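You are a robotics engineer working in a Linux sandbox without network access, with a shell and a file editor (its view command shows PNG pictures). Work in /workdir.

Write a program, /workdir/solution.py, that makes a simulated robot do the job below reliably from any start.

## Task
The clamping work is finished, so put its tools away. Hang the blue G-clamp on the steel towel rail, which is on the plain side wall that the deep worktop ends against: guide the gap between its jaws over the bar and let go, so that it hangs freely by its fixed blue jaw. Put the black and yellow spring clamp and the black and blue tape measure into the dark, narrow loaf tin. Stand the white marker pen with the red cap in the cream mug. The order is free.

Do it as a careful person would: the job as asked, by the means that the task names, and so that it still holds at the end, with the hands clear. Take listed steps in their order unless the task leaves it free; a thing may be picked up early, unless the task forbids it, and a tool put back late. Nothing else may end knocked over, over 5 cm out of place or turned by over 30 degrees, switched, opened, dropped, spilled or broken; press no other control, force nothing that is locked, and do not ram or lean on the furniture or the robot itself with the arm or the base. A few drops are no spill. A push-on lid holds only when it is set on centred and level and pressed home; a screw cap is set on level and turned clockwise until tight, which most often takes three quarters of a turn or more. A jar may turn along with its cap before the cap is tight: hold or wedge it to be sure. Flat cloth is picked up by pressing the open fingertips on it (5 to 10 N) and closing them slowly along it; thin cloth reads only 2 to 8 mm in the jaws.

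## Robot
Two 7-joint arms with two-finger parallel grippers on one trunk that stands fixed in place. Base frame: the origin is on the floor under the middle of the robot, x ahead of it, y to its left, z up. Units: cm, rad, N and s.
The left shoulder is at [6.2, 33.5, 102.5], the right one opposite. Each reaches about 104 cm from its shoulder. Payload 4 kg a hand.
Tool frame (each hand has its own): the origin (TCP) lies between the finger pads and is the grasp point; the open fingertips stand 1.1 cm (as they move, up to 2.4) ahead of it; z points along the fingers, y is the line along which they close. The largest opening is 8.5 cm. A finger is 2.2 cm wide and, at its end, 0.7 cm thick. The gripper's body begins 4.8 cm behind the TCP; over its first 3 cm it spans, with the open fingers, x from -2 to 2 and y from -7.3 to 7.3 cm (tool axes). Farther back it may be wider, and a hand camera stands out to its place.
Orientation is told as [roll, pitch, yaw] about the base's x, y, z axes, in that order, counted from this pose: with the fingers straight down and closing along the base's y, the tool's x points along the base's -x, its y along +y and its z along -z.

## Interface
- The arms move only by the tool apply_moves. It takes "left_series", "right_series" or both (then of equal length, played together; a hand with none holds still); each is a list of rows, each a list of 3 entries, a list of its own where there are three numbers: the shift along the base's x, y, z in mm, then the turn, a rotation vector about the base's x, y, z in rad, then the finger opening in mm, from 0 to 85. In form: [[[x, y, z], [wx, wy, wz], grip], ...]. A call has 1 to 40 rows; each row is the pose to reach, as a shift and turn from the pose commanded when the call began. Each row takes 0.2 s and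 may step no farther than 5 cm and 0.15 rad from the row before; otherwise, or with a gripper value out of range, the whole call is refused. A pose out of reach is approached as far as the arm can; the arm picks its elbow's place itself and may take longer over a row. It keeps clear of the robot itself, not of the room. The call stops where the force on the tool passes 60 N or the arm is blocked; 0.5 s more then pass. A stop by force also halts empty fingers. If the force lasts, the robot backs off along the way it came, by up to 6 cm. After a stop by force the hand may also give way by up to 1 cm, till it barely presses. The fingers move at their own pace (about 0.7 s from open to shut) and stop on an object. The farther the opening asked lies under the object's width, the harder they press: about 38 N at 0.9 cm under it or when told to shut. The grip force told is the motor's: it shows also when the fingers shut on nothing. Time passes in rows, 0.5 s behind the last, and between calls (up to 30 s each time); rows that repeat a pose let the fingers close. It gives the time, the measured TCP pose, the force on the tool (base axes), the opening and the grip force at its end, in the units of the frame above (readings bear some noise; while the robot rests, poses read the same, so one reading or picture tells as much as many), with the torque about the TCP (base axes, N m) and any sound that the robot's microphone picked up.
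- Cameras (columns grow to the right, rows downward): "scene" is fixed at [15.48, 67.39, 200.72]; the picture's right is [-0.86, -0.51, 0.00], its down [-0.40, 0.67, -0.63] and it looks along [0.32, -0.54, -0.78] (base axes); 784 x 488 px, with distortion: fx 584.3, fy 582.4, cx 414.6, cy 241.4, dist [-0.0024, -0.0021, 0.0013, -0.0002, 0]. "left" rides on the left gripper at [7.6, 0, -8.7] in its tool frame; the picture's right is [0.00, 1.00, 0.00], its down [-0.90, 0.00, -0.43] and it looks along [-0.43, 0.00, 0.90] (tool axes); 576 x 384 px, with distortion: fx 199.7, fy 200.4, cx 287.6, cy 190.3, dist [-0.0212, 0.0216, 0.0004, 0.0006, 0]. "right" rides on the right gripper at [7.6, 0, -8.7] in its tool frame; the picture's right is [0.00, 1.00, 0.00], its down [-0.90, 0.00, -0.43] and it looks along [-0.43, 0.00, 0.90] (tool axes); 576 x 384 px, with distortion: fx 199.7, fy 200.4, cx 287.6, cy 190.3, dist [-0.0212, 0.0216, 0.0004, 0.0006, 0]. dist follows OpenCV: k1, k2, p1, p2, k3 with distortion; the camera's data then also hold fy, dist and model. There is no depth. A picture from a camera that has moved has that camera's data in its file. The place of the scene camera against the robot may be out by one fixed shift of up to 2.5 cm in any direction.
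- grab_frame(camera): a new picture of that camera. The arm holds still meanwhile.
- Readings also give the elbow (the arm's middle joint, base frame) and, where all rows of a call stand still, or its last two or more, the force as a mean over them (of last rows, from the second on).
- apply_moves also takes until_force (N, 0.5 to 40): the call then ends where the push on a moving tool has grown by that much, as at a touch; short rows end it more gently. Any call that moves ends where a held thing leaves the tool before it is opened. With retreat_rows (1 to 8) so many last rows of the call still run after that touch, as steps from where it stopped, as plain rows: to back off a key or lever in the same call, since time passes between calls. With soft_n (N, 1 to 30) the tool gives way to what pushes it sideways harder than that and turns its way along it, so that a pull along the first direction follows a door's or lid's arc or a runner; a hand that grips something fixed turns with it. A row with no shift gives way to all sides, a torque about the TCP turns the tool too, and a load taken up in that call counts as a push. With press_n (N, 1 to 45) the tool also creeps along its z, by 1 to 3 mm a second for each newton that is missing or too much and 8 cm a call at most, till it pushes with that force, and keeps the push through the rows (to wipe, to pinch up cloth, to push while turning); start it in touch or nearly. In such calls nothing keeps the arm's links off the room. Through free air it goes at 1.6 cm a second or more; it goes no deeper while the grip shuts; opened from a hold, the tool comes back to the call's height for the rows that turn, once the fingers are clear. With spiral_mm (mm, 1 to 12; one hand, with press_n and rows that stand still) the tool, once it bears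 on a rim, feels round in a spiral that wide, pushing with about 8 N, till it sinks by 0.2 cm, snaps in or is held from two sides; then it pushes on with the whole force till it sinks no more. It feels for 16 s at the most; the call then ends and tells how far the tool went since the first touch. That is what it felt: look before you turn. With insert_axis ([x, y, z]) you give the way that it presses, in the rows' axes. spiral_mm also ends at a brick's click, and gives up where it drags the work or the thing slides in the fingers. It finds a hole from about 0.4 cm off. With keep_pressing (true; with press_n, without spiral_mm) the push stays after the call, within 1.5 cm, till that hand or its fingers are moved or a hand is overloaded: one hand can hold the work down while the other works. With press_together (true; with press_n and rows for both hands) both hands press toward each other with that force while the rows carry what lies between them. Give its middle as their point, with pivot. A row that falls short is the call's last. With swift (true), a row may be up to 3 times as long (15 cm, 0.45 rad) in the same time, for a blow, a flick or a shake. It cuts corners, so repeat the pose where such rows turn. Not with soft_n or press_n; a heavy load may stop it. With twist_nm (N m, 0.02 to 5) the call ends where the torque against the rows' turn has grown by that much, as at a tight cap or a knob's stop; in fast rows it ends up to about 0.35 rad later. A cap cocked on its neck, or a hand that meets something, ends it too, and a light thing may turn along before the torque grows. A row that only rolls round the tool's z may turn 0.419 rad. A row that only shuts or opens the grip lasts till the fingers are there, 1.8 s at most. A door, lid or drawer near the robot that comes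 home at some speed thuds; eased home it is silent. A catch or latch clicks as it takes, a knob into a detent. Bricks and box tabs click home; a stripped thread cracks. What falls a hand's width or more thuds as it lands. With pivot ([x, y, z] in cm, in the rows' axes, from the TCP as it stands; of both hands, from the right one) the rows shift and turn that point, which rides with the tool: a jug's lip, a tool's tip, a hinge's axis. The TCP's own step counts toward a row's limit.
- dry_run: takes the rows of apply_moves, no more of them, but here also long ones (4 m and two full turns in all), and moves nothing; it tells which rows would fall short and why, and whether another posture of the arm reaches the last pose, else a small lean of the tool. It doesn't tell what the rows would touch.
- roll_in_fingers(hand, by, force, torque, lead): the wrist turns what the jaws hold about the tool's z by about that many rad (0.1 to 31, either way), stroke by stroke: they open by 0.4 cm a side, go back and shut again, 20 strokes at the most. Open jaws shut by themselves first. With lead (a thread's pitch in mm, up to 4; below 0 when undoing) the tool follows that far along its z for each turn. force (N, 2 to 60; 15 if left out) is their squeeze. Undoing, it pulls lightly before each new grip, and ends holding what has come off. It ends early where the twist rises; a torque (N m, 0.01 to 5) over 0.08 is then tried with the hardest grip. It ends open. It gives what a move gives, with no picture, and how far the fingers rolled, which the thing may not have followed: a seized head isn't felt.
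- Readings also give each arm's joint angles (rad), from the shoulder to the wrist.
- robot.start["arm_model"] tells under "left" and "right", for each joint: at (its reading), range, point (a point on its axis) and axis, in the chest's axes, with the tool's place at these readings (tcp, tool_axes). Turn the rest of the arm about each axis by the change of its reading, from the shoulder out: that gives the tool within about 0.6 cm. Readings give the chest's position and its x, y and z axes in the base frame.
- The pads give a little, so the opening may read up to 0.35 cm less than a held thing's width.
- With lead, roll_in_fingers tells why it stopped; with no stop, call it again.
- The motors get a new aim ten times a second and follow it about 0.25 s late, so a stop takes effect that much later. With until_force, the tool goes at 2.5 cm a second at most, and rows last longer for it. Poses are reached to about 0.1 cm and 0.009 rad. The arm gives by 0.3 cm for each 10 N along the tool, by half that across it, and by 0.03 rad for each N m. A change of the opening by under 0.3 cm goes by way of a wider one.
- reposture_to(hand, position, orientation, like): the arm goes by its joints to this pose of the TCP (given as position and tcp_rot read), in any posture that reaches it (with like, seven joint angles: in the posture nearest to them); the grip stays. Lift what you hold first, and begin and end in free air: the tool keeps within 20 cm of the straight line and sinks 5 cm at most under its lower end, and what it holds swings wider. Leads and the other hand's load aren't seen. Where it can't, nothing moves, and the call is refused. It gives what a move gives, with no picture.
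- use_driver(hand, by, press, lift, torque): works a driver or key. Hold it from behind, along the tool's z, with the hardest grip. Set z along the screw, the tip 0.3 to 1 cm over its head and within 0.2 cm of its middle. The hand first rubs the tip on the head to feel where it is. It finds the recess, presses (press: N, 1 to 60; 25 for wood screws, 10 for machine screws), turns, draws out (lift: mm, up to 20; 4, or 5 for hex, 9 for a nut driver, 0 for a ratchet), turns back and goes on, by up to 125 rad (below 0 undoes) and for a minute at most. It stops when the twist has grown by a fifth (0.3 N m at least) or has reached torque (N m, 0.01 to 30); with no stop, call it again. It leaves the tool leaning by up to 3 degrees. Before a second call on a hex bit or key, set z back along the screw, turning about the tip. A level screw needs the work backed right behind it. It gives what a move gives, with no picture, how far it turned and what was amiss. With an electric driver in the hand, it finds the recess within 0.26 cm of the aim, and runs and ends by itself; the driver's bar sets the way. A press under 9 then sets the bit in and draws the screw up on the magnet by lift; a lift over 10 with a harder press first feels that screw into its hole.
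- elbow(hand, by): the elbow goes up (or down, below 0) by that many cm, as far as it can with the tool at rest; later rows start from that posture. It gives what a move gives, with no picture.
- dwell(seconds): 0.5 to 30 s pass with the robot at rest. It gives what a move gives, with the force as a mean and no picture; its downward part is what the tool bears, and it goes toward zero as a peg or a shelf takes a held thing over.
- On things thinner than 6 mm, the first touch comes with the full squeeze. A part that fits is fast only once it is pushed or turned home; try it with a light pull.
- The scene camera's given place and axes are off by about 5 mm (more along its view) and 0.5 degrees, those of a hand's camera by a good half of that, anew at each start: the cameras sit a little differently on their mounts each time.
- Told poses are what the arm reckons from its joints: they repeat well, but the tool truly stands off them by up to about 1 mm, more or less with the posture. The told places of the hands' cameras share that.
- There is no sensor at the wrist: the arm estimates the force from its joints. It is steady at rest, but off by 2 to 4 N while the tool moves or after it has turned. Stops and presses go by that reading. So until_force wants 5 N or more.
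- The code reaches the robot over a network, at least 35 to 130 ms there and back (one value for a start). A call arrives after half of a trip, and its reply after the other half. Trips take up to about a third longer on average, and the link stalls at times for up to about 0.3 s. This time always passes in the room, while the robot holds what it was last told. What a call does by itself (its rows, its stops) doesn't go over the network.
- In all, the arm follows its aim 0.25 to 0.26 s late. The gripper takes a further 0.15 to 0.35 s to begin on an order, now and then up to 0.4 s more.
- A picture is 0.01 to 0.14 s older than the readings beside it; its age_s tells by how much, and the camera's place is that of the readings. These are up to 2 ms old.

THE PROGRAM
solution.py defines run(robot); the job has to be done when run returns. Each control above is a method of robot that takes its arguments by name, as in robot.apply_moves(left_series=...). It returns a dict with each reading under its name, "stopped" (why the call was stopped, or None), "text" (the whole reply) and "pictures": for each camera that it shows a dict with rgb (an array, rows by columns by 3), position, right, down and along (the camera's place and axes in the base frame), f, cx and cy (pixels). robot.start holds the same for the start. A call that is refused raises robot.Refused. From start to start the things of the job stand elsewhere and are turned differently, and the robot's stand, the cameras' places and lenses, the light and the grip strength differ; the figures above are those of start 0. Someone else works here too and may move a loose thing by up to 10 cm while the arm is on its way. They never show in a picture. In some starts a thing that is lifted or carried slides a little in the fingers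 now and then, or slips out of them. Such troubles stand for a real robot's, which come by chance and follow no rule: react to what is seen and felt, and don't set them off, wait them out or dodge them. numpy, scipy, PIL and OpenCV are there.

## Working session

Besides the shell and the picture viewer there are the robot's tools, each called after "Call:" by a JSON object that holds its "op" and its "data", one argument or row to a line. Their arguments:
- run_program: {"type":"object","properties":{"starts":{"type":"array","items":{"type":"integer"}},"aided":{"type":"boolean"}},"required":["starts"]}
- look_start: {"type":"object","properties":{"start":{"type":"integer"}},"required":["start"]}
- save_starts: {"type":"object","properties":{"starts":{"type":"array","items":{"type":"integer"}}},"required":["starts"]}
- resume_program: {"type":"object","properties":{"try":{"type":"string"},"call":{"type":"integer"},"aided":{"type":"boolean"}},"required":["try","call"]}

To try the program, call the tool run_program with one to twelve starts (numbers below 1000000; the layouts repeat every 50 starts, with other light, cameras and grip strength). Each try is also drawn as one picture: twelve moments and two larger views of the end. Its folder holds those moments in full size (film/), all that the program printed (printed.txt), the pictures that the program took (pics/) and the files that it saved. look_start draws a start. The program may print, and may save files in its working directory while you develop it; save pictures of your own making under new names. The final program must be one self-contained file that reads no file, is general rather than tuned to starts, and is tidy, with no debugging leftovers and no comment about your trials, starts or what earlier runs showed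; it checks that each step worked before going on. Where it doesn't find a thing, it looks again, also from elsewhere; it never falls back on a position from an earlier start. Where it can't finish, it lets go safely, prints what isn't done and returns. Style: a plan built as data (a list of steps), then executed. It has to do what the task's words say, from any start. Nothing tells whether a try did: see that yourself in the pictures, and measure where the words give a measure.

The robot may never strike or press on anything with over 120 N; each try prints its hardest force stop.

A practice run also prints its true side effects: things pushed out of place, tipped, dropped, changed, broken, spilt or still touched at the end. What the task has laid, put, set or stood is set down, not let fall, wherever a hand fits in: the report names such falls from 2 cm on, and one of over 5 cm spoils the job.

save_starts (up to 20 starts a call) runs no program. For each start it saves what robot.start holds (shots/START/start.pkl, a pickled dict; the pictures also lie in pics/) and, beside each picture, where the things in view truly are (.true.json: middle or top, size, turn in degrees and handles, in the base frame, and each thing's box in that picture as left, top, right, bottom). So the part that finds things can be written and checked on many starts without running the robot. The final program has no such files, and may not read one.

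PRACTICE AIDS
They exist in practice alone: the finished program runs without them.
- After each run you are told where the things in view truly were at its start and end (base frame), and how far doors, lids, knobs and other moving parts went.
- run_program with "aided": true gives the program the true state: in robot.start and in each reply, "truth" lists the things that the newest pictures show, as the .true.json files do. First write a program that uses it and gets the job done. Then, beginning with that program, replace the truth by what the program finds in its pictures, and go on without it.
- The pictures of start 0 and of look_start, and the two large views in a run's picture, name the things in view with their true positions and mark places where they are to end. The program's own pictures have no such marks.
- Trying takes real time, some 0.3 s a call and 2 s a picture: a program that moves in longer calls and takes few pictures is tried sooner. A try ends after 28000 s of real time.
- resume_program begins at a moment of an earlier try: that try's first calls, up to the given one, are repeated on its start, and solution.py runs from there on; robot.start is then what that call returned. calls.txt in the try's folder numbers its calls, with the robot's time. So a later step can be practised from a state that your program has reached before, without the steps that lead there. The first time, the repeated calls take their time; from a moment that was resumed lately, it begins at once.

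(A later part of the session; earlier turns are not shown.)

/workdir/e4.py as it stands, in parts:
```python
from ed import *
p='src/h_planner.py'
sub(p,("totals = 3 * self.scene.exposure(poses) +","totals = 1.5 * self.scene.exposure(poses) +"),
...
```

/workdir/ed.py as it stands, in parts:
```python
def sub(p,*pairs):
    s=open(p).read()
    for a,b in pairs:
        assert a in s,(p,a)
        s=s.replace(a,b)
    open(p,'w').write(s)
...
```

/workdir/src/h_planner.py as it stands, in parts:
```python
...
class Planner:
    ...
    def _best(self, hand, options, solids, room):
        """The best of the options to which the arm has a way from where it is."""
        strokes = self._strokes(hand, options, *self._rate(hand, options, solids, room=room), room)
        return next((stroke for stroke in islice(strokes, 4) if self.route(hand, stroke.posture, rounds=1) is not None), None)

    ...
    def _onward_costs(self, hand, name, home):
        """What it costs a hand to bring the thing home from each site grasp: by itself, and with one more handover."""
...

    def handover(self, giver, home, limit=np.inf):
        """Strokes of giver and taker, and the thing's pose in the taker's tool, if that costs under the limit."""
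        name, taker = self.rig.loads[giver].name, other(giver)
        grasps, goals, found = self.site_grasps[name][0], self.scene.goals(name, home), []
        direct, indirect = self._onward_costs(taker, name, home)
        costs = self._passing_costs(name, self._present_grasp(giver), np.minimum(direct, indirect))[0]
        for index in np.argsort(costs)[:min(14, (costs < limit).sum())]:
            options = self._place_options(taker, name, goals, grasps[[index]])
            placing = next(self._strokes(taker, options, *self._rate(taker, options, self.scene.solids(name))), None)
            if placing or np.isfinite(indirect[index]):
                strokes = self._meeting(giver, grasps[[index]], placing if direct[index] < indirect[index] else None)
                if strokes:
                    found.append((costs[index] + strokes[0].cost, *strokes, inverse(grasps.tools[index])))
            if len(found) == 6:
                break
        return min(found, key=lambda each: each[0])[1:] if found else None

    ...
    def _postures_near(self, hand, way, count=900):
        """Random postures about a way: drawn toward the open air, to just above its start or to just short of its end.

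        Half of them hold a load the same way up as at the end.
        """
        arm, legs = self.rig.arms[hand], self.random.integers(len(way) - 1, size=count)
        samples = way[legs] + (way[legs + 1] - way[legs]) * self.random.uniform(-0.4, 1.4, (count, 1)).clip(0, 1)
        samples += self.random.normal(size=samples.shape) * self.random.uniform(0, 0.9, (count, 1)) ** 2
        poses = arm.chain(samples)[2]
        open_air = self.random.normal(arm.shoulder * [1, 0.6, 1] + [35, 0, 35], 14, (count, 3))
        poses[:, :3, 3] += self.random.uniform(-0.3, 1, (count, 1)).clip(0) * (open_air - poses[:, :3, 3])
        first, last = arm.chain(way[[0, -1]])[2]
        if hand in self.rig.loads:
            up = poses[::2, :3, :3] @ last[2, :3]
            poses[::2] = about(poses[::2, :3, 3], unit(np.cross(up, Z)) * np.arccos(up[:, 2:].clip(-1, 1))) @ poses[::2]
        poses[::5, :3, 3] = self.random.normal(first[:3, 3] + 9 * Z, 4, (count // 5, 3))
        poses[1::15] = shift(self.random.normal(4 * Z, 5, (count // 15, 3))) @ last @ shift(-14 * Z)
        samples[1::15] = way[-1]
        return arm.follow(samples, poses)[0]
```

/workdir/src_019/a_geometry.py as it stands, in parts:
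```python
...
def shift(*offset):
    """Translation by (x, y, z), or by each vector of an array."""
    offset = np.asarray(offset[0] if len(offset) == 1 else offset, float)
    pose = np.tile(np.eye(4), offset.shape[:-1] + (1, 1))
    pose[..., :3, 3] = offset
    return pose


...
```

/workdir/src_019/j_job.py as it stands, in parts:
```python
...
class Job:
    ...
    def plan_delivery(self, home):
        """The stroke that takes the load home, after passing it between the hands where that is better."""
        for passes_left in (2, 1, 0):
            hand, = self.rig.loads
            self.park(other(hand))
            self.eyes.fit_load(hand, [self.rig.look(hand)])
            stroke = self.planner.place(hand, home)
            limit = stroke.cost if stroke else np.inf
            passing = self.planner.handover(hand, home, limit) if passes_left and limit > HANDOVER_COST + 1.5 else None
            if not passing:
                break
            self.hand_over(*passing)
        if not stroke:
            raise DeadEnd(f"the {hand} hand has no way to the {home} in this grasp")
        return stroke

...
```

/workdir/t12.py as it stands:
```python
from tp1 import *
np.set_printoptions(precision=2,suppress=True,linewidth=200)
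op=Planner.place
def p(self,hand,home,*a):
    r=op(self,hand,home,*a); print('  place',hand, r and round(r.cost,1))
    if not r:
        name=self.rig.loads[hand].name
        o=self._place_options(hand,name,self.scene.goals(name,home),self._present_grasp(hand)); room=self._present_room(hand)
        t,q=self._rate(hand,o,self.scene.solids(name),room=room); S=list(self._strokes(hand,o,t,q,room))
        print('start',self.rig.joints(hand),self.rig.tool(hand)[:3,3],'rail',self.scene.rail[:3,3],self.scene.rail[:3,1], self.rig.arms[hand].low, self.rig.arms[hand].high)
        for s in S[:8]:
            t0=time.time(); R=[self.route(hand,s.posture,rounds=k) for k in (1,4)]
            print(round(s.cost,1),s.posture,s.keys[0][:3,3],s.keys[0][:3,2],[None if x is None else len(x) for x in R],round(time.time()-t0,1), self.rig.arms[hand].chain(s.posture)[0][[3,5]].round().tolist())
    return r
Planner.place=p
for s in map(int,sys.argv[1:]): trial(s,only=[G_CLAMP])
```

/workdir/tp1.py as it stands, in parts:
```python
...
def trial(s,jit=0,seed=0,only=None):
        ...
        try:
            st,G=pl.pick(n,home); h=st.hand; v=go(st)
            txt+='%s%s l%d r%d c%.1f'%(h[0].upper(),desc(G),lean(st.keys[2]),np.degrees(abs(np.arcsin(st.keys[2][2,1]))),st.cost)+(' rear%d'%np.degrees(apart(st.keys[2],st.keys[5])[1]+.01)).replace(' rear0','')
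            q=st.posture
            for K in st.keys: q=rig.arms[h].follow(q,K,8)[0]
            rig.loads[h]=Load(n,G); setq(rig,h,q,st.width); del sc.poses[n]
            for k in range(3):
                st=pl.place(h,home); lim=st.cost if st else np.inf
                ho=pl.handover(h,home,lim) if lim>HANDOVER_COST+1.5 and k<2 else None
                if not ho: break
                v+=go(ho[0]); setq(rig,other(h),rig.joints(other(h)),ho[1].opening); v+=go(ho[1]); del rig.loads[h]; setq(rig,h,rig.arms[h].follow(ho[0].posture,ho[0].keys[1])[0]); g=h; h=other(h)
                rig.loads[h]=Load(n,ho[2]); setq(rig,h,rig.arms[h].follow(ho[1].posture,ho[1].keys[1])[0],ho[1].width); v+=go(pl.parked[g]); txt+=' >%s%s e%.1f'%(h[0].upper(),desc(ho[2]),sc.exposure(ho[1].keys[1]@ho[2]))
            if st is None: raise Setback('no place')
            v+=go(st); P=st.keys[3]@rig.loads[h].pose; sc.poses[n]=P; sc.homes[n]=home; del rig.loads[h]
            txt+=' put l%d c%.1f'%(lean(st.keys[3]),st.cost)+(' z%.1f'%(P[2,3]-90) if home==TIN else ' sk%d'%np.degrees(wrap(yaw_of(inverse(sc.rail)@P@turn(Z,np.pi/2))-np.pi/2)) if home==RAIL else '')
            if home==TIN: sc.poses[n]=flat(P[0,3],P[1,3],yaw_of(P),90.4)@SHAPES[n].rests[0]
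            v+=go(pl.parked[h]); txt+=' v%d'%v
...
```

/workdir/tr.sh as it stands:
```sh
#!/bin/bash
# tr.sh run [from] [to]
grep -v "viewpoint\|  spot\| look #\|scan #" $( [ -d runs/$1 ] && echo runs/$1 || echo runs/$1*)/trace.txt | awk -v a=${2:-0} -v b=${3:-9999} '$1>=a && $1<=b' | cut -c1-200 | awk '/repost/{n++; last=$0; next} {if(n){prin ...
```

```bash
cd /workdir && python - <<'E'
from ed import *
p='src/h_planner.py'
sub(p,('''        poses[1::15] = shift(self.random.normal(4 * Z, 5, (count // 15, 3))) @ last @ shift(-14 * Z)
        samples[1::15] = way[-1]
''','''        poses[1::10] = shift(self.random.normal(8 * Z, 4, (count // 10, 3))) @ last @ shift(self.random.uniform(-20, 6, (count // 10, 1)).clip(max=0) * Z)
        samples[1::10] = way[-1]
'''),('islice(strokes, 4)','islice(strokes, 7)'),
('''to just above its start or to just short of its end.''','''to just above its start or to just above and short of its end.'''),
('''    def handover(self, giver, home, limit=np.inf):
        """Strokes of giver and taker, and the thing's pose in the taker's tool, if that costs under the limit."""''',
'''    def handover(self, giver, home, limit, last):
        """Strokes of giver and taker, and the thing's pose in the taker's tool, if that costs under the limit.

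        Unless this is the last handover, it may be a step toward another.
        """'''),
('''        direct, indirect = self._onward_costs(taker, name, home)
''','''        direct, indirect = self._onward_costs(taker, name, home)
        indirect = indirect + (np.inf if last else 0)
'''))
sub('src/j_job.py',('self.planner.handover(hand, home, limit) if','self.planner.handover(hand, home, limit, last=passes_left == 1) if'))
sub('tp1.py',('pl.handover(h,home,lim)','pl.handover(h,home,lim,k==1)'))
E
cat lib.py | head -30; python t12.py 19 29
```

```text
import glob,time,sys
for f in sorted(glob.glob('/workdir/src/*.py')): exec(compile(open(f).read(),f,'exec'))
from dev import *
from mont import mont
np.set_printoptions(precision=2,suppress=True,linewidth=200)
def toolpose(d,h):
    P=shift(d[h+'_position']); P[:3,:3]=Rotation.from_euler('xyz',d[h+'_tcp_rot']).as_matrix(); return P@FINGERS_DOWN
def arms_of(d): return {h:Arm(d['arm_model'][h],np.array(d['chest position'])) for h in HANDS}
def balls_of(d,arms): return np.vstack([np.vstack([arms[h].balls(np.array(d[h+'_joint angles'])),carry_balls(toolpose(d,h),hand_outline(d[h+'_gripper_width']))]) for h in HANDS])
def overlay(c,items,k=2,cover=None):
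    c=dict(c); c.update(f=c['f']*k,fy=c['fy']*k,cx=c['cx']*k+(k-1)/2,cy=c['cy']*k+(k-1)/2); im=cv2.resize(c['rgb'][...,::-1],None,fx=k,fy=k,interpolation=cv2.INTER_CUBIC)
    for n,P,col in items:
        S=SHAPES[n]; L=np.zeros(im.shape[:2],np.uint8); W=carry(P,S.corners)
        if ((W-c['position'])@c['along']).min()<1: continue
        uv=np.clip(proj(c,W),-5000,5000); dep=np.linalg.norm(carry(P,S.middles)-c['position'],axis=1)
        for i in np.argsort(-dep):
            cl=S.parts[i].colour
            cv2.fillConvexPoly(L,cv2.convexHull((uv[S.spans[i]:S.spans[i+1]]*16).astype(np.int32)),1+S.colours.index(cl.split()[-1]) if cl else 9,shift=4)
        im[cv2.morphologyEx(L,cv2.MORPH_GRADIENT,np.ones((2,2)))>0]=col
    if cover is not None:
        L=cv2.resize((cover<900).astype(np.uint8),im.shape[1::-1],interpolation=0); im[cv2.morphologyEx(L,cv2.MORPH_GRADIENT,np.ones((2,2)))>0]=(255,0,255)
    return im
def perr(n,P,Q):
    a=np.degrees(apart(P,Q)[1])
    if SHAPES[n].symmetric: a=min(a,180-a)
    return P[:2,3]-Q[:2,3],a
  place left None
start [0.73 0.85 0.   0.66 0.15 1.3  2.42] [ 63.27 -12.63 103.7 ] rail [ 15.  -57.5 110. ] [-0.  1.  0.] [-3.05 -2.2  -3.05  0.03 -3.05 -2.04 -3.05] [3.05 2.2  3.05 2.53 3.05 2.04 3.05]
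  place right 3.9
19 | G-:L(0.6,1 y) l12 r0 c9.4 >R(-3.6,0 x) e0.2 put l88 c3.9 sk25 v8 25s | N5/1,d0.0 N11/11,d0.3
  place left None
start [ 0.72  0.89  0.    0.54 -0.19  1.55  1.04] [ 53.85 -16.67 103.7 ] rail [ 10.  -62.5 110. ] [-0.  1.  0.] [-3.05 -2.2  -3.05  0.03 -3.05 -2.04 -3.05] [3.05 2.2  3.05 2.53 3.05 2.04 3.05]
  place right 3.6
29 | G-:L(0.2,1 y) l12 r0 c9.1 >R(-3.6,0 x) e0.0 put l89 c3.6 sk12 v5 35s | N4/0,d0.0 N18/12,d0.3
```

```bash
cd /workdir && ./tr.sh 019_start17 | awk '/===== put the tape/{f=1} f' | head -50; cat runs/019_start17/printed.txt | head -8
```

```text
 257.3 62 ===== put the tape measure into the loaf tin
 257.3 95 PICK tape measure right c5.0 lean48 w6.6 at[-0. 0.7 -1.4] z[-0. 0.74 -0.67] y[1. 0. 0.]
 296.7 95 repost r (49.5 32.9 104.8 y51) w8.50/0 F [1. 4. 0.] x4
 302.6 97 mv r (47.4 29.7 96.3 y51) w8.50/0 F [ 1. -1. 1.] 
 302.6 97 confirm #29r tape measure True
 306.2 97 mv r (49.7 32.6 92.8 y51) w8.50/0 F [ 0. -0. -0.] 
 308.2 97 mv r (49.7 32.6 92.9 y51) w7.25/28 F [ 0. -1. 3.] 
 309.7 97 mv r (49.7 32.6 92.8 y51) w8.50/0 F [ 1. -0. -1.] 
 309.7 97 !!!!! put the tape measure into the loaf tin: the fingers shut to 7.2 cm where the tape measure should be 6.6 cm wide
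 312.5 97 mv r (49.4 33.0 104.8 y51) w8.50/0 F [ 1. -2. -1.] 
 312.5 110 PICK tape measure left c4.4 lean0 w6.6 at[ 0. -0. -1.7] z[ 0. -0. -1.] y[-1. -0. 0.]
 335.3 110 repost l (50.0 33.0 105.0 y-128) w8.49/0 F [-0. -3. 0.] x5
 340.4 112 mv l (50.2 33.0 98.1 y-129) w8.49/0 F [1. 0. 2.] 
 340.4 112 confirm #31l tape measure True
 344.1 112 mv l (50.2 33.1 93.1 y-129) w8.49/0 F [ 1. -1. -1.] 
 346.1 112 mv l (50.1 33.1 93.2 y-129) w7.20/29 F [ 0. -1. -1.] 
 347.5 112 mv l (50.1 33.1 93.2 y-129) w8.50/0 F [ 0. -1. -1.] 
 347.5 112 !!!!! put the tape measure into the loaf tin: the fingers shut to 7.2 cm where the tape measure should be 6.6 cm wide
 349.8 112 mv l (49.9 33.0 105.0 y-128) w8.50/0 F [ 1. -1. -1.] 
 349.8 125 PICK tape measure left c3.6 lean36 w6.6 at[-0. 0.6 -1.6] z[-0. 0.59 -0.81] y[-1. -0. -0.]
 366.5 125 repost l (50.0 32.8 105.0 y-129) w8.50/0 F [-0. -1. -2.] x2
 372.3 127 mv l (48.2 30.6 97.0 y-129) w8.50/0 F [-0. 0. 1.] 
 372.3 128 confirm #33l tape measure True
 376.0 128 mv l (50.1 32.9 92.9 y-129) w8.50/0 F [ 0. -1. 1.] 
 377.9 128 mv l (50.1 32.8 93.0 y-129) w7.20/28 F [ 1. -2. 0.] 
 379.2 128 mv l (50.1 32.8 93.0 y-129) w8.50/0 F [ 1. -2. 0.] 
 379.2 128 !!!!! put the tape measure into the loaf tin: the fingers shut to 7.2 cm where the tape measure should be 6.6 cm wide
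 381.8 128 mv l (50.0 32.9 105.0 y-129) w8.50/0 F [ 1. -1. 1.] 
 381.8 140 PICK tape measure left c4.5 lean12 w6.6 at[-0. 0.2 -1.7] z[-0. 0.21 -0.98] y[1. 0. 0.]
 404.7 141 repost l (50.3 33.0 105.0 y50) w8.50/0 F [-1. 1. -2.] x3
 409.6 142 mv l (49.2 31.7 97.9 y49) w8.50/0 F [ 1. -1. 0.] 
 409.6 143 confirm #35l tape measure True
 413.1 143 mv l (49.9 32.5 93.1 y49) w8.50/0 F [-1. -0. 1.] 
 415.1 143 mv l (49.9 32.5 93.1 y49) w7.20/29 F [0. 0. 0.] 
 416.5 143 mv l (49.9 32.5 93.1 y49) w8.50/0 F [-0. -0. -0.] 
 416.5 143 !!!!! put the tape measure into the loaf tin: the fingers shut to 7.2 cm where the tape measure should be 6.6 cm wide
 418.8 143 mv l (50.3 33.0 105.0 y50) w8.50/0 F [-1. 0. 0.] 
 418.8 154 PICK tape measure left c4.0 lean12 w6.6 at[-0. 0.2 -1.7] z[-0. 0.21 -0.98] y[1. 0. 0.]
 430.5 154 mv l (50.0 32.5 105.0 y49) w8.50/0 F [0. 1. 0.] 
 435.3 155 mv l (49.2 31.7 97.9 y49) w8.50/0 F [-0. -1. -1.] 
 435.3 155 confirm #37l tape measure True
 439.0 155 mv l (49.9 32.6 93.1 y49) w8.50/0 F [-1. 0. 3.] 
 441.0 155 mv l (49.9 32.6 93.1 y49) w7.20/28 F [-1. 0. 3.] 
 442.4 155 mv l (49.9 32.6 93.1 y49) w8.50/0 F [-1. 0. 3.] 
 442.4 155 !!!!! put the tape measure into the loaf tin: the fingers shut to 7.2 cm where the tape measure should be 6.6 cm wide
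 442.4 155 ===== False
 442.4 155 ===== set down what is held
 444.7 155 mv l (50.0 32.5 105.0 y49) w8.50/0 F [ 0. 1. -0.] 
 444.7 155 ===== True
 444.7 155 ===== stand the marker pen in the mug
hang the G-clamp on the towel rail: the G-clamp left the fingers
put the tape measure into the loaf tin: the fingers shut to 7.2 cm where the tape measure should be 6.6 cm wide
put the tape measure into the loaf tin: the fingers shut to 7.2 cm where the tape measure should be 6.6 cm wide
put the tape measure into the loaf tin: the fingers shut to 7.2 cm where the tape measure should be 6.6 cm wide
put the tape measure into the loaf tin: the fingers shut to 7.2 cm where the tape measure should be 6.6 cm wide
put the tape measure into the loaf tin: the fingers shut to 7.2 cm where the tape measure should be 6.6 cm wide
stand the marker pen in the mug: the marker pen left the fingers
stand the marker pen in the mug: the left hand ended 8.4 cm and 0.01 rad off its aim
```

```bash
cd /workdir && ./tr.sh 019_start17 444 | grep -B14 -A8 "off its aim" | head -50; grep -h "off its aim" runs/01[789]*/printed.txt
```

```text
 444.7 155 mv l (50.0 32.5 105.0 y49) w8.50/0 F [ 0. 1. -0.] 
 444.7 155 ===== True
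 444.7 155 ===== stand the marker pen in the mug
 444.7 156 PICK marker pen left c3.1 lean13 w1.8 at[ 4.5 -0. 0.5] z[ 0.21 0. -0.98] y[ 0. -1. 0.]
 448.3 156 repost l (47.5 45.1 104.9 y53) w8.50/0 F [-2. -1. 0.] x2
 451.4 158 mv l (47.5 45.0 104.9 y53) w3.84/0 F [-2. -1. 0.] 
 454.9 158 mv l (46.4 44.5 97.6 y53) w3.84/0 F [ 2. -1. 2.] 
 454.9 158 confirm #39l marker pen True
 458.4 158 mv l (47.5 45.1 92.8 y53) w3.84/0 F [1. 1. 1.] 
 460.0 158 mv l (47.4 45.0 92.9 y53) w2.05/29 F [0. 1. 2.] 
 461.7 158 !!!!! stand the marker pen in the mug: the marker pen left the fingers
 462.6 158 mv l (47.5 45.1 96.5 y54) w0.00/20 F [0. 0. 1.] stopped in row 2 (left hand): the held thing left the tool; the commanded pose is now the 
 462.6 158 !!!!! stand the marker pen in the mug: the left hand ended 8.4 cm and 0.01 rad off its aim
 464.4 158 mv l (47.4 45.1 96.3 y53) w8.50/0 F [-0. 0. 1.] 
 467.2 159 repost l (45.9 43.0 112.1 y24) w8.50/0 F [-1. 2. -1.] x1
 467.2 160 at_home #40l marker pen False None (42.8 53.2 96.5 y-44) m0.00 v0.43 o-0.49
 470.7 160 repost l (34.4 51.1 114.9 y76) w8.50/0 F [ 2. 2. -1.] x1
 470.7 161 at_home #41l marker pen False None (40.3 54.8 96.8 y138) m0.00 v0.43 o-0.49
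 475.3 163 repost l (44.0 35.6 113.0 y61) w8.50/0 F [ 1. -1. 0.] x1
 475.3 165 PICK marker pen left c3.7 lean13 w1.8 at[ 4.5 -0. 0.5] z[ 0.21 0. -0.98] y[-0. 1. 0.]
 491.8 165 repost l (47.4 44.9 104.8 y-125) w8.50/0 F [ 2. 0. -0.] x5
stand the marker pen in the mug: the left hand ended 8.4 cm and 0.01 rad off its aim
hang the G-clamp on the towel rail: the right hand ended 1.4 cm and 0.02 rad off its aim
set down what is held: the right hand ended 2.0 cm and 0.03 rad off its aim
put the spring clamp into the loaf tin: the left hand ended 8.2 cm and 0.00 rad off its aim
```

```bash
cd /workdir && for r in 019_start6 019_start15 019_start12; do echo == $r; grep -B12 -A28 "no longer where" runs/$r/trace.txt | grep -v "viewpoint" | cut -c1-170 | sed 's/  */ /g' | head -44; done
```

```text
== 019_start6
 97.1 46 ===== hang the G-clamp on the towel rail
 97.1 54 PICK G-clamp left c7.7 lean0 w7.7 at[ 0.4 1. -0.9] z[ 0. 0. -1.] y[ 0. -1. 0.]
 109.3 54 repost r (30.9 -32.8 130.7 y91) w8.50/0 F [-1. -2. -2.] 
 111.7 54 repost l (53.3 45.3 113.6 y-45) w8.50/0 F [ 1. -1. -1.] 
 113.8 54 repost l (67.2 22.6 103.4 y-40) w8.50/0 F [ 1. -2. 0.] 
 113.8 54 look #9l [ 73. 18. 112.]
 113.8 55 spot #9l G-clamp (66.2 22.0 91.0 y-41) m0.93 v1.00 o0.60 d0.35
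 113.8 55 spot #9l G-clamp (66.2 22.0 91.0 y-40) m0.93 v1.00 o0.59 d0.13
 118.3 55 apply_ l (67.1 22.5 96.5 y-40) w8.50/0 F [ 0. -1. 0.] 
 118.3 55 look #10l [ 73. 17. 105.]
 118.3 55 spot #10l G-clamp (60.2 23.6 91.0 y-41) m0.92 v0.79 o0.55 d6.28
 118.3 55 confirm #10l G-clamp False
 118.3 55 !!!!! hang the G-clamp on the towel rail: the G-clamp is no longer where it was
 120.4 55 apply_ l (67.3 22.6 103.4 y-40) w8.50/0 F [-0. -1. -1.] 
 122.5 56 repost l (61.2 24.7 112.8 y-31) w8.50/0 F [ 0. -1. -0.] 
 122.5 56 look #11l [ 66. 21. 123.]
 122.5 56 spot #11l G-clamp (60.3 23.4 91.0 y-40) m0.92 v1.00 o0.59 d6.12
 122.5 56 scan #11l G-(66.2 22.0 91.0 y-40) mu(17.2 70.2 90.0 y77) sp(42.9 35.4 91.2 y-43) ta(34.8 46.5 93.3 y161) lo(45.5 52.1 90.0 y134) ma(21.8 55.1 90.9 y-68)
 122.5 57 spot #11l G-clamp (60.3 23.4 91.0 y-40) m0.92 v1.00 o0.59 d6.12
 122.5 57 spot #11l spring clamp (42.7 35.9 91.2 y-45) m0.83 v0.86 o0.43 d0.81
 122.5 57 spot #11l tape measure (34.6 46.6 93.3 y162) m0.89 v0.21 o0.04 d0.27
 122.5 58 spot #11l loaf tin (48.0 48.8 90.0 y145) m0.69 v0.24 o0.08 d6.02
 122.5 66 PICK G-clamp left c7.1 lean0 w7.7 at[ 0.4 1. -0.9] z[ 0. 0. -1.] y[ 0. -1. 0.]
 133.6 66 repost l (61.2 23.9 103.5 y-40) w8.50/0 F [ 1. 0. -0.] 
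 133.6 66 look #12l [ 67. 19. 112.]
 133.6 66 spot #12l G-clamp (60.4 23.5 91.0 y-40) m0.94 v1.00 o0.61 d0.19
 133.6 66 spot #12l G-clamp (60.4 23.4 91.0 y-40) m0.94 v1.00 o0.60 d0.12
 137.9 66 apply_ l (61.3 23.9 96.4 y-40) w8.50/0 F [-0. -0. 0.] 
 137.9 67 look #13l [ 67. 19. 105.]
 137.9 67 spot #13l G-clamp (60.4 23.5 91.0 y-41) m0.93 v1.00 o0.57 d0.34
 137.9 67 confirm #13l G-clamp True
 141.6 67 apply_ l (61.4 23.9 91.5 y-40) w8.50/0 F [1. 1. 2.] 
 143.7 67 apply_ l (61.4 23.9 91.6 y-40) w7.60/37 F [-0. 0. 4.] 
 145.5 67 apply_ l (61.3 24.0 94.5 y-40) w7.60/37 F [ 0. -0. -5.] 
 147.5 67 apply_ l (61.3 23.9 103.6 y-40) w7.60/37 F [ 1. -0. -5.] 
 147.5 67 look #14l [ 67. 19. 112.]
 147.5 68 fit_load #14l d0.87 at[ 0.4 1.1 -1.2] z[ 0.01 0.08 -1. ] y[-0.01 -1. -0.08]
 147.5 68 PLACE towel rail None 
 147.5 68 HANDOVER at[-3.6 -0.2 0.5] z[ 0. -0.59 0.81] y[-1. -0. 0.]
--
 274.9 87 REFUSED left from [-0.489, 0.14, -0.234, 1.758, -1.042, 0.497, 0.82] to [-0.77, 0.21, -0.63, 1.71, -1.74, -0.33, 0.65] other [0.026, -0.248, 0.014, 1.248, 0.00
 277.0 87 repost l (70.0 44.9 124.2 y76) w1.64/38 F [2. 1. 1.] 
 278.9 87 repost l (67.2 54.4 122.9 y105) w1.64/37 F [2. 2. 0.] 
 282.6 87 repost l (48.2 53.7 108.1 y143) w1.64/37 F [1. 2. 0.] 
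== 019_start15
 303.2 118 look #25r [ 35. 25. 114.]
 303.2 118 fit_load #24l #25r d0.22 at[-2.1 -2.7 0.3] z[ 0.41 0.09 -0.91] y[ 0.22 -0.97 0. ]
 303.2 118 spot #25r loaf tin (49.1 62.0 90.0 y133) m0.74 v1.00 o0.38 d1.51
 303.2 118 confirm #24l #25r loaf tin True
 303.2 119 PLACE loaf tin left c1.6 lean32 w1.6 (47.4 65.3 93.2 y127)
 306.6 119 apply_ l (49.8 64.3 104.7 y152) w1.60/41 F [ 0. -1. 0.] 
 308.5 119 apply_ l (49.8 64.3 101.2 y152) w1.60/41 F [-2. -1. -1.] 
 316.0 119 apply_ l (49.8 64.4 96.4 y152) w1.60/42 F [2. 0. 1.] 
 316.0 119 look #26l [ 41. 64. 104.]
 316.0 119 look #27r [ 35. 25. 114.]
 316.0 119 spot #27r loaf tin (49.3 61.9 90.0 y134) m0.83 v0.72 o0.39 d1.60
 316.0 119 confirm #26l #27r loaf tin False
 316.0 119 !!!!! put the spring clamp into the loaf tin: the loaf tin is no longer where it was
 319.2 119 apply_ l (49.8 64.3 108.7 y151) w1.60/42 F [ 2. 1. -2.] 
 324.2 120 repost l (68.5 68.0 131.9 y120) w1.60/42 F [ 1. 2. -2.] 
 324.2 120 REFUSED left from [-0.824, 0.283, -0.471, 1.489, -1.553, -0.215, 0.251] to [-0.71, 0.25, -0.23, 1.39, -0.78, 0.6, 0.07] other [0.611, 0.677, -0.426, 1.196, -0.
 324.2 120 REFUSED left from [-0.824, 0.283, -0.471, 1.489, -1.553, -0.215, 0.251] to [-0.76, 0.27, -0.35, 1.44, -1.16, 0.19, 0.16] other [0.611, 0.677, -0.426, 1.196, -0
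 325.9 120 repost l (70.9 64.2 134.3 y109) w1.60/41 F [ 1. 2. -1.] 
 327.2 120 repost l (72.0 59.9 134.3 y98) w1.60/42 F [1. 3. 0.] 
 329.2 120 repost l (69.5 53.8 128.4 y70) w1.60/41 F [3. 1. 1.] 
 332.2 120 repost l (44.6 60.4 115.7 y42) w1.60/41 F [ 3. -1. 2.] 
 332.2 120 look #28l [ 49. 64. 126.]
 332.2 121 spot #28l loaf tin (48.7 63.1 90.0 y134) m0.86 v0.70 o0.36 d0.14
 332.2 121 scan #28l mu(26.6 88.0 90.0 y-135) ta(29.6 61.0 93.3 y-140) lo(48.7 63.2 90.0 y134) ma(21.6 72.3 90.9 y-1) G-(61.2 -35.3 103.0 y-32)
 332.2 121 spot #28l mug (26.6 88.0 90.0 y-132) m0.92 v0.99 o0.49 d0.36
 332.2 121 spot #28l tape measure (29.6 60.7 93.3 y-141) m0.82 v0.82 o0.52 d0.27
 332.2 121 spot #28l loaf tin (48.7 63.1 90.0 y134) m0.86 v0.70 o0.36 d0.14
 332.2 122 spot #28l marker pen (21.7 72.3 90.9 y-2) m0.64 v0.97 o0.53 d0.20
 336.4 122 repost l (48.6 56.8 116.4 y69) w1.60/42 F [ 2. -1. 2.] 
 336.4 122 look #29l [ 49. 63. 126.]
 336.4 123 spot #29l loaf tin (48.8 62.9 90.0 y-44) m0.84 v0.75 o0.35 d0.36
 336.4 123 scan #29l mu(26.6 88.0 90.0 y-135) ta(29.6 61.0 93.3 y-140) lo(48.7 63.2 90.0 y134) ma(21.7 72.3 90.9 y-2) G-(61.2 -35.3 103.0 y-32)
 336.4 123 spot #29l mug (26.6 88.0 90.0 y-135) m0.00 v0.00 o0.00 d0.00
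 336.4 123 spot #29l tape measure (29.7 60.9 93.3 y-145) m0.77 v1.00 o0.79 d0.39
 336.4 124 spot #29l loaf tin (48.8 62.9 90.0 y-44) m0.84 v0.75 o0.35 d0.36
 336.4 124 spot #29l marker pen (21.7 72.4 90.9 y-3) m0.87 v0.45 o0.48 d0.13
== 019_start12
 244.1 63 PLACE loaf tin left c1.9 lean25 w3.2 (77.7 5.4 95.2 y178)
 249.2 63 repost l (73.8 12.2 111.9 y-70) w3.20/39 F [ 1. 2. -4.] 
 251.7 63 repost l (72.3 6.3 117.6 y-42) w3.20/39 F [-1. 0. -1.] 
 254.6 63 repost l (77.2 5.4 108.4 y0) w3.20/38 F [ 1. 0. -4.] 
 258.6 64 repost r (55.9 -21.8 123.7 y36) w8.50/0 F [-0. -1. 1.] 
 261.9 64 repost r (78.7 -21.3 112.0 y-28) w8.50/0 F [-0. 1. -1.] 
 261.9 64 look #25l [ 80. 5. 120.]
 261.9 64 look #26r [ 82. -32. 116.]
 261.9 64 fit_load #25l #26r d0.88 at[-0.3 -0. 0.4] z[-0.13 0. -0.99] y[ 0. 1. -0.]
 261.9 64 spot #26r loaf tin (79.1 -1.2 90.0 y90) m0.84 v0.97 o0.42 d25.46
 261.9 64 confirm #25l #26r loaf tin False
 261.9 64 !!!!! put the tape measure into the loaf tin: the loaf tin is no longer where it was
 266.5 66 repost l (75.1 9.5 114.3 y-37) w3.20/38 F [ 0. 2. -1.] 
 268.7 66 repost l (73.6 10.9 113.7 y-64) w3.20/38 F [ 0. 2. -2.] 
 268.7 66 look #27l [ 73. 5. 124.]
 268.7 66 spot #27l loaf tin (79.0 -0.4 90.0 y90) m0.77 v0.94 o0.41 d24.68
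 268.7 66 scan #27l mu(80.6 37.8 90.0 y103) lo(84.9 5.9 90.0 y178) ma(73.7 27.0 90.9 y-22) G-(18.6 -77.7 102.9 y-124) sp(83.1 7.3 91.7 y172)
 268.7 66 spot #27l mug (81.6 37.5 90.0 y101) m0.85 v0.02 o0.01 d1.44
 268.7 66 spot #27l loaf tin (79.0 -0.4 90.0 y90) m0.77 v0.94 o0.41 d24.68
 268.7 67 spot #27l marker pen (73.8 27.0 90.9 y-20) m0.58 v0.47 o0.08 d0.37
 273.0 67 repost r (56.0 -22.2 123.9 y36) w8.50/0 F [ 0. -1. -1.] 
 276.2 67 repost r (30.9 -32.9 130.6 y91) w8.50/0 F [-1. 0. 0.] 
 276.2 67 look #28l [ 73. 5. 124.]
 276.2 67 fit_load #28l d1.25 at[-0.8 0. 0.7] z[ 0.05 0. -1. ] y[-0. 1. -0.]
 276.2 68 PLACE loaf tin left c2.0 lean33 w3.2 (77.8 -7.6 95.0 y-179)
 280.7 69 repost l (75.6 -0.6 113.0 y-29) w3.20/38 F [ 1. 1. -3.] 
 282.5 69 repost l (77.7 -6.8 109.2 y0) w3.20/39 F [ 1. 0. -4.] 
 285.2 69 repost r (53.0 -28.1 125.2 y67) w8.50/0 F [-1. 1. -0.] 
 287.3 69 repost r (73.0 -28.8 114.1 y25) w8.50/0 F [-1. 0. 1.] 
 287.3 69 look #29l [ 80. -3. 120.]
 287.3 70 look #30r [ 75. -30. 125.]
 287.3 70 fit_load #29l #30r d0.84 at[-0.7 0. 0.9] z[-0.11 0. -0.99] y[-0. 1. -0.]
 287.3 71 spot #30r loaf tin (78.9 -1.3 90.0 y90) m0.74 v0.67 o0.25 d0.92
 287.3 71 confirm #29l #30r loaf tin True
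 287.3 72 PLACE loaf tin left c0.9 lean40 w3.2 (77.8 -7.6 95.0 y-179)
 291.1 72 apply_ l (77.2 -6.6 109.2 y3) w3.20/38 F [ 2. -2. -3.] 
 293.3 72 apply_ l (77.2 -6.7 105.3 y3) w3.20/38 F [-1. 0. -3.] 
```

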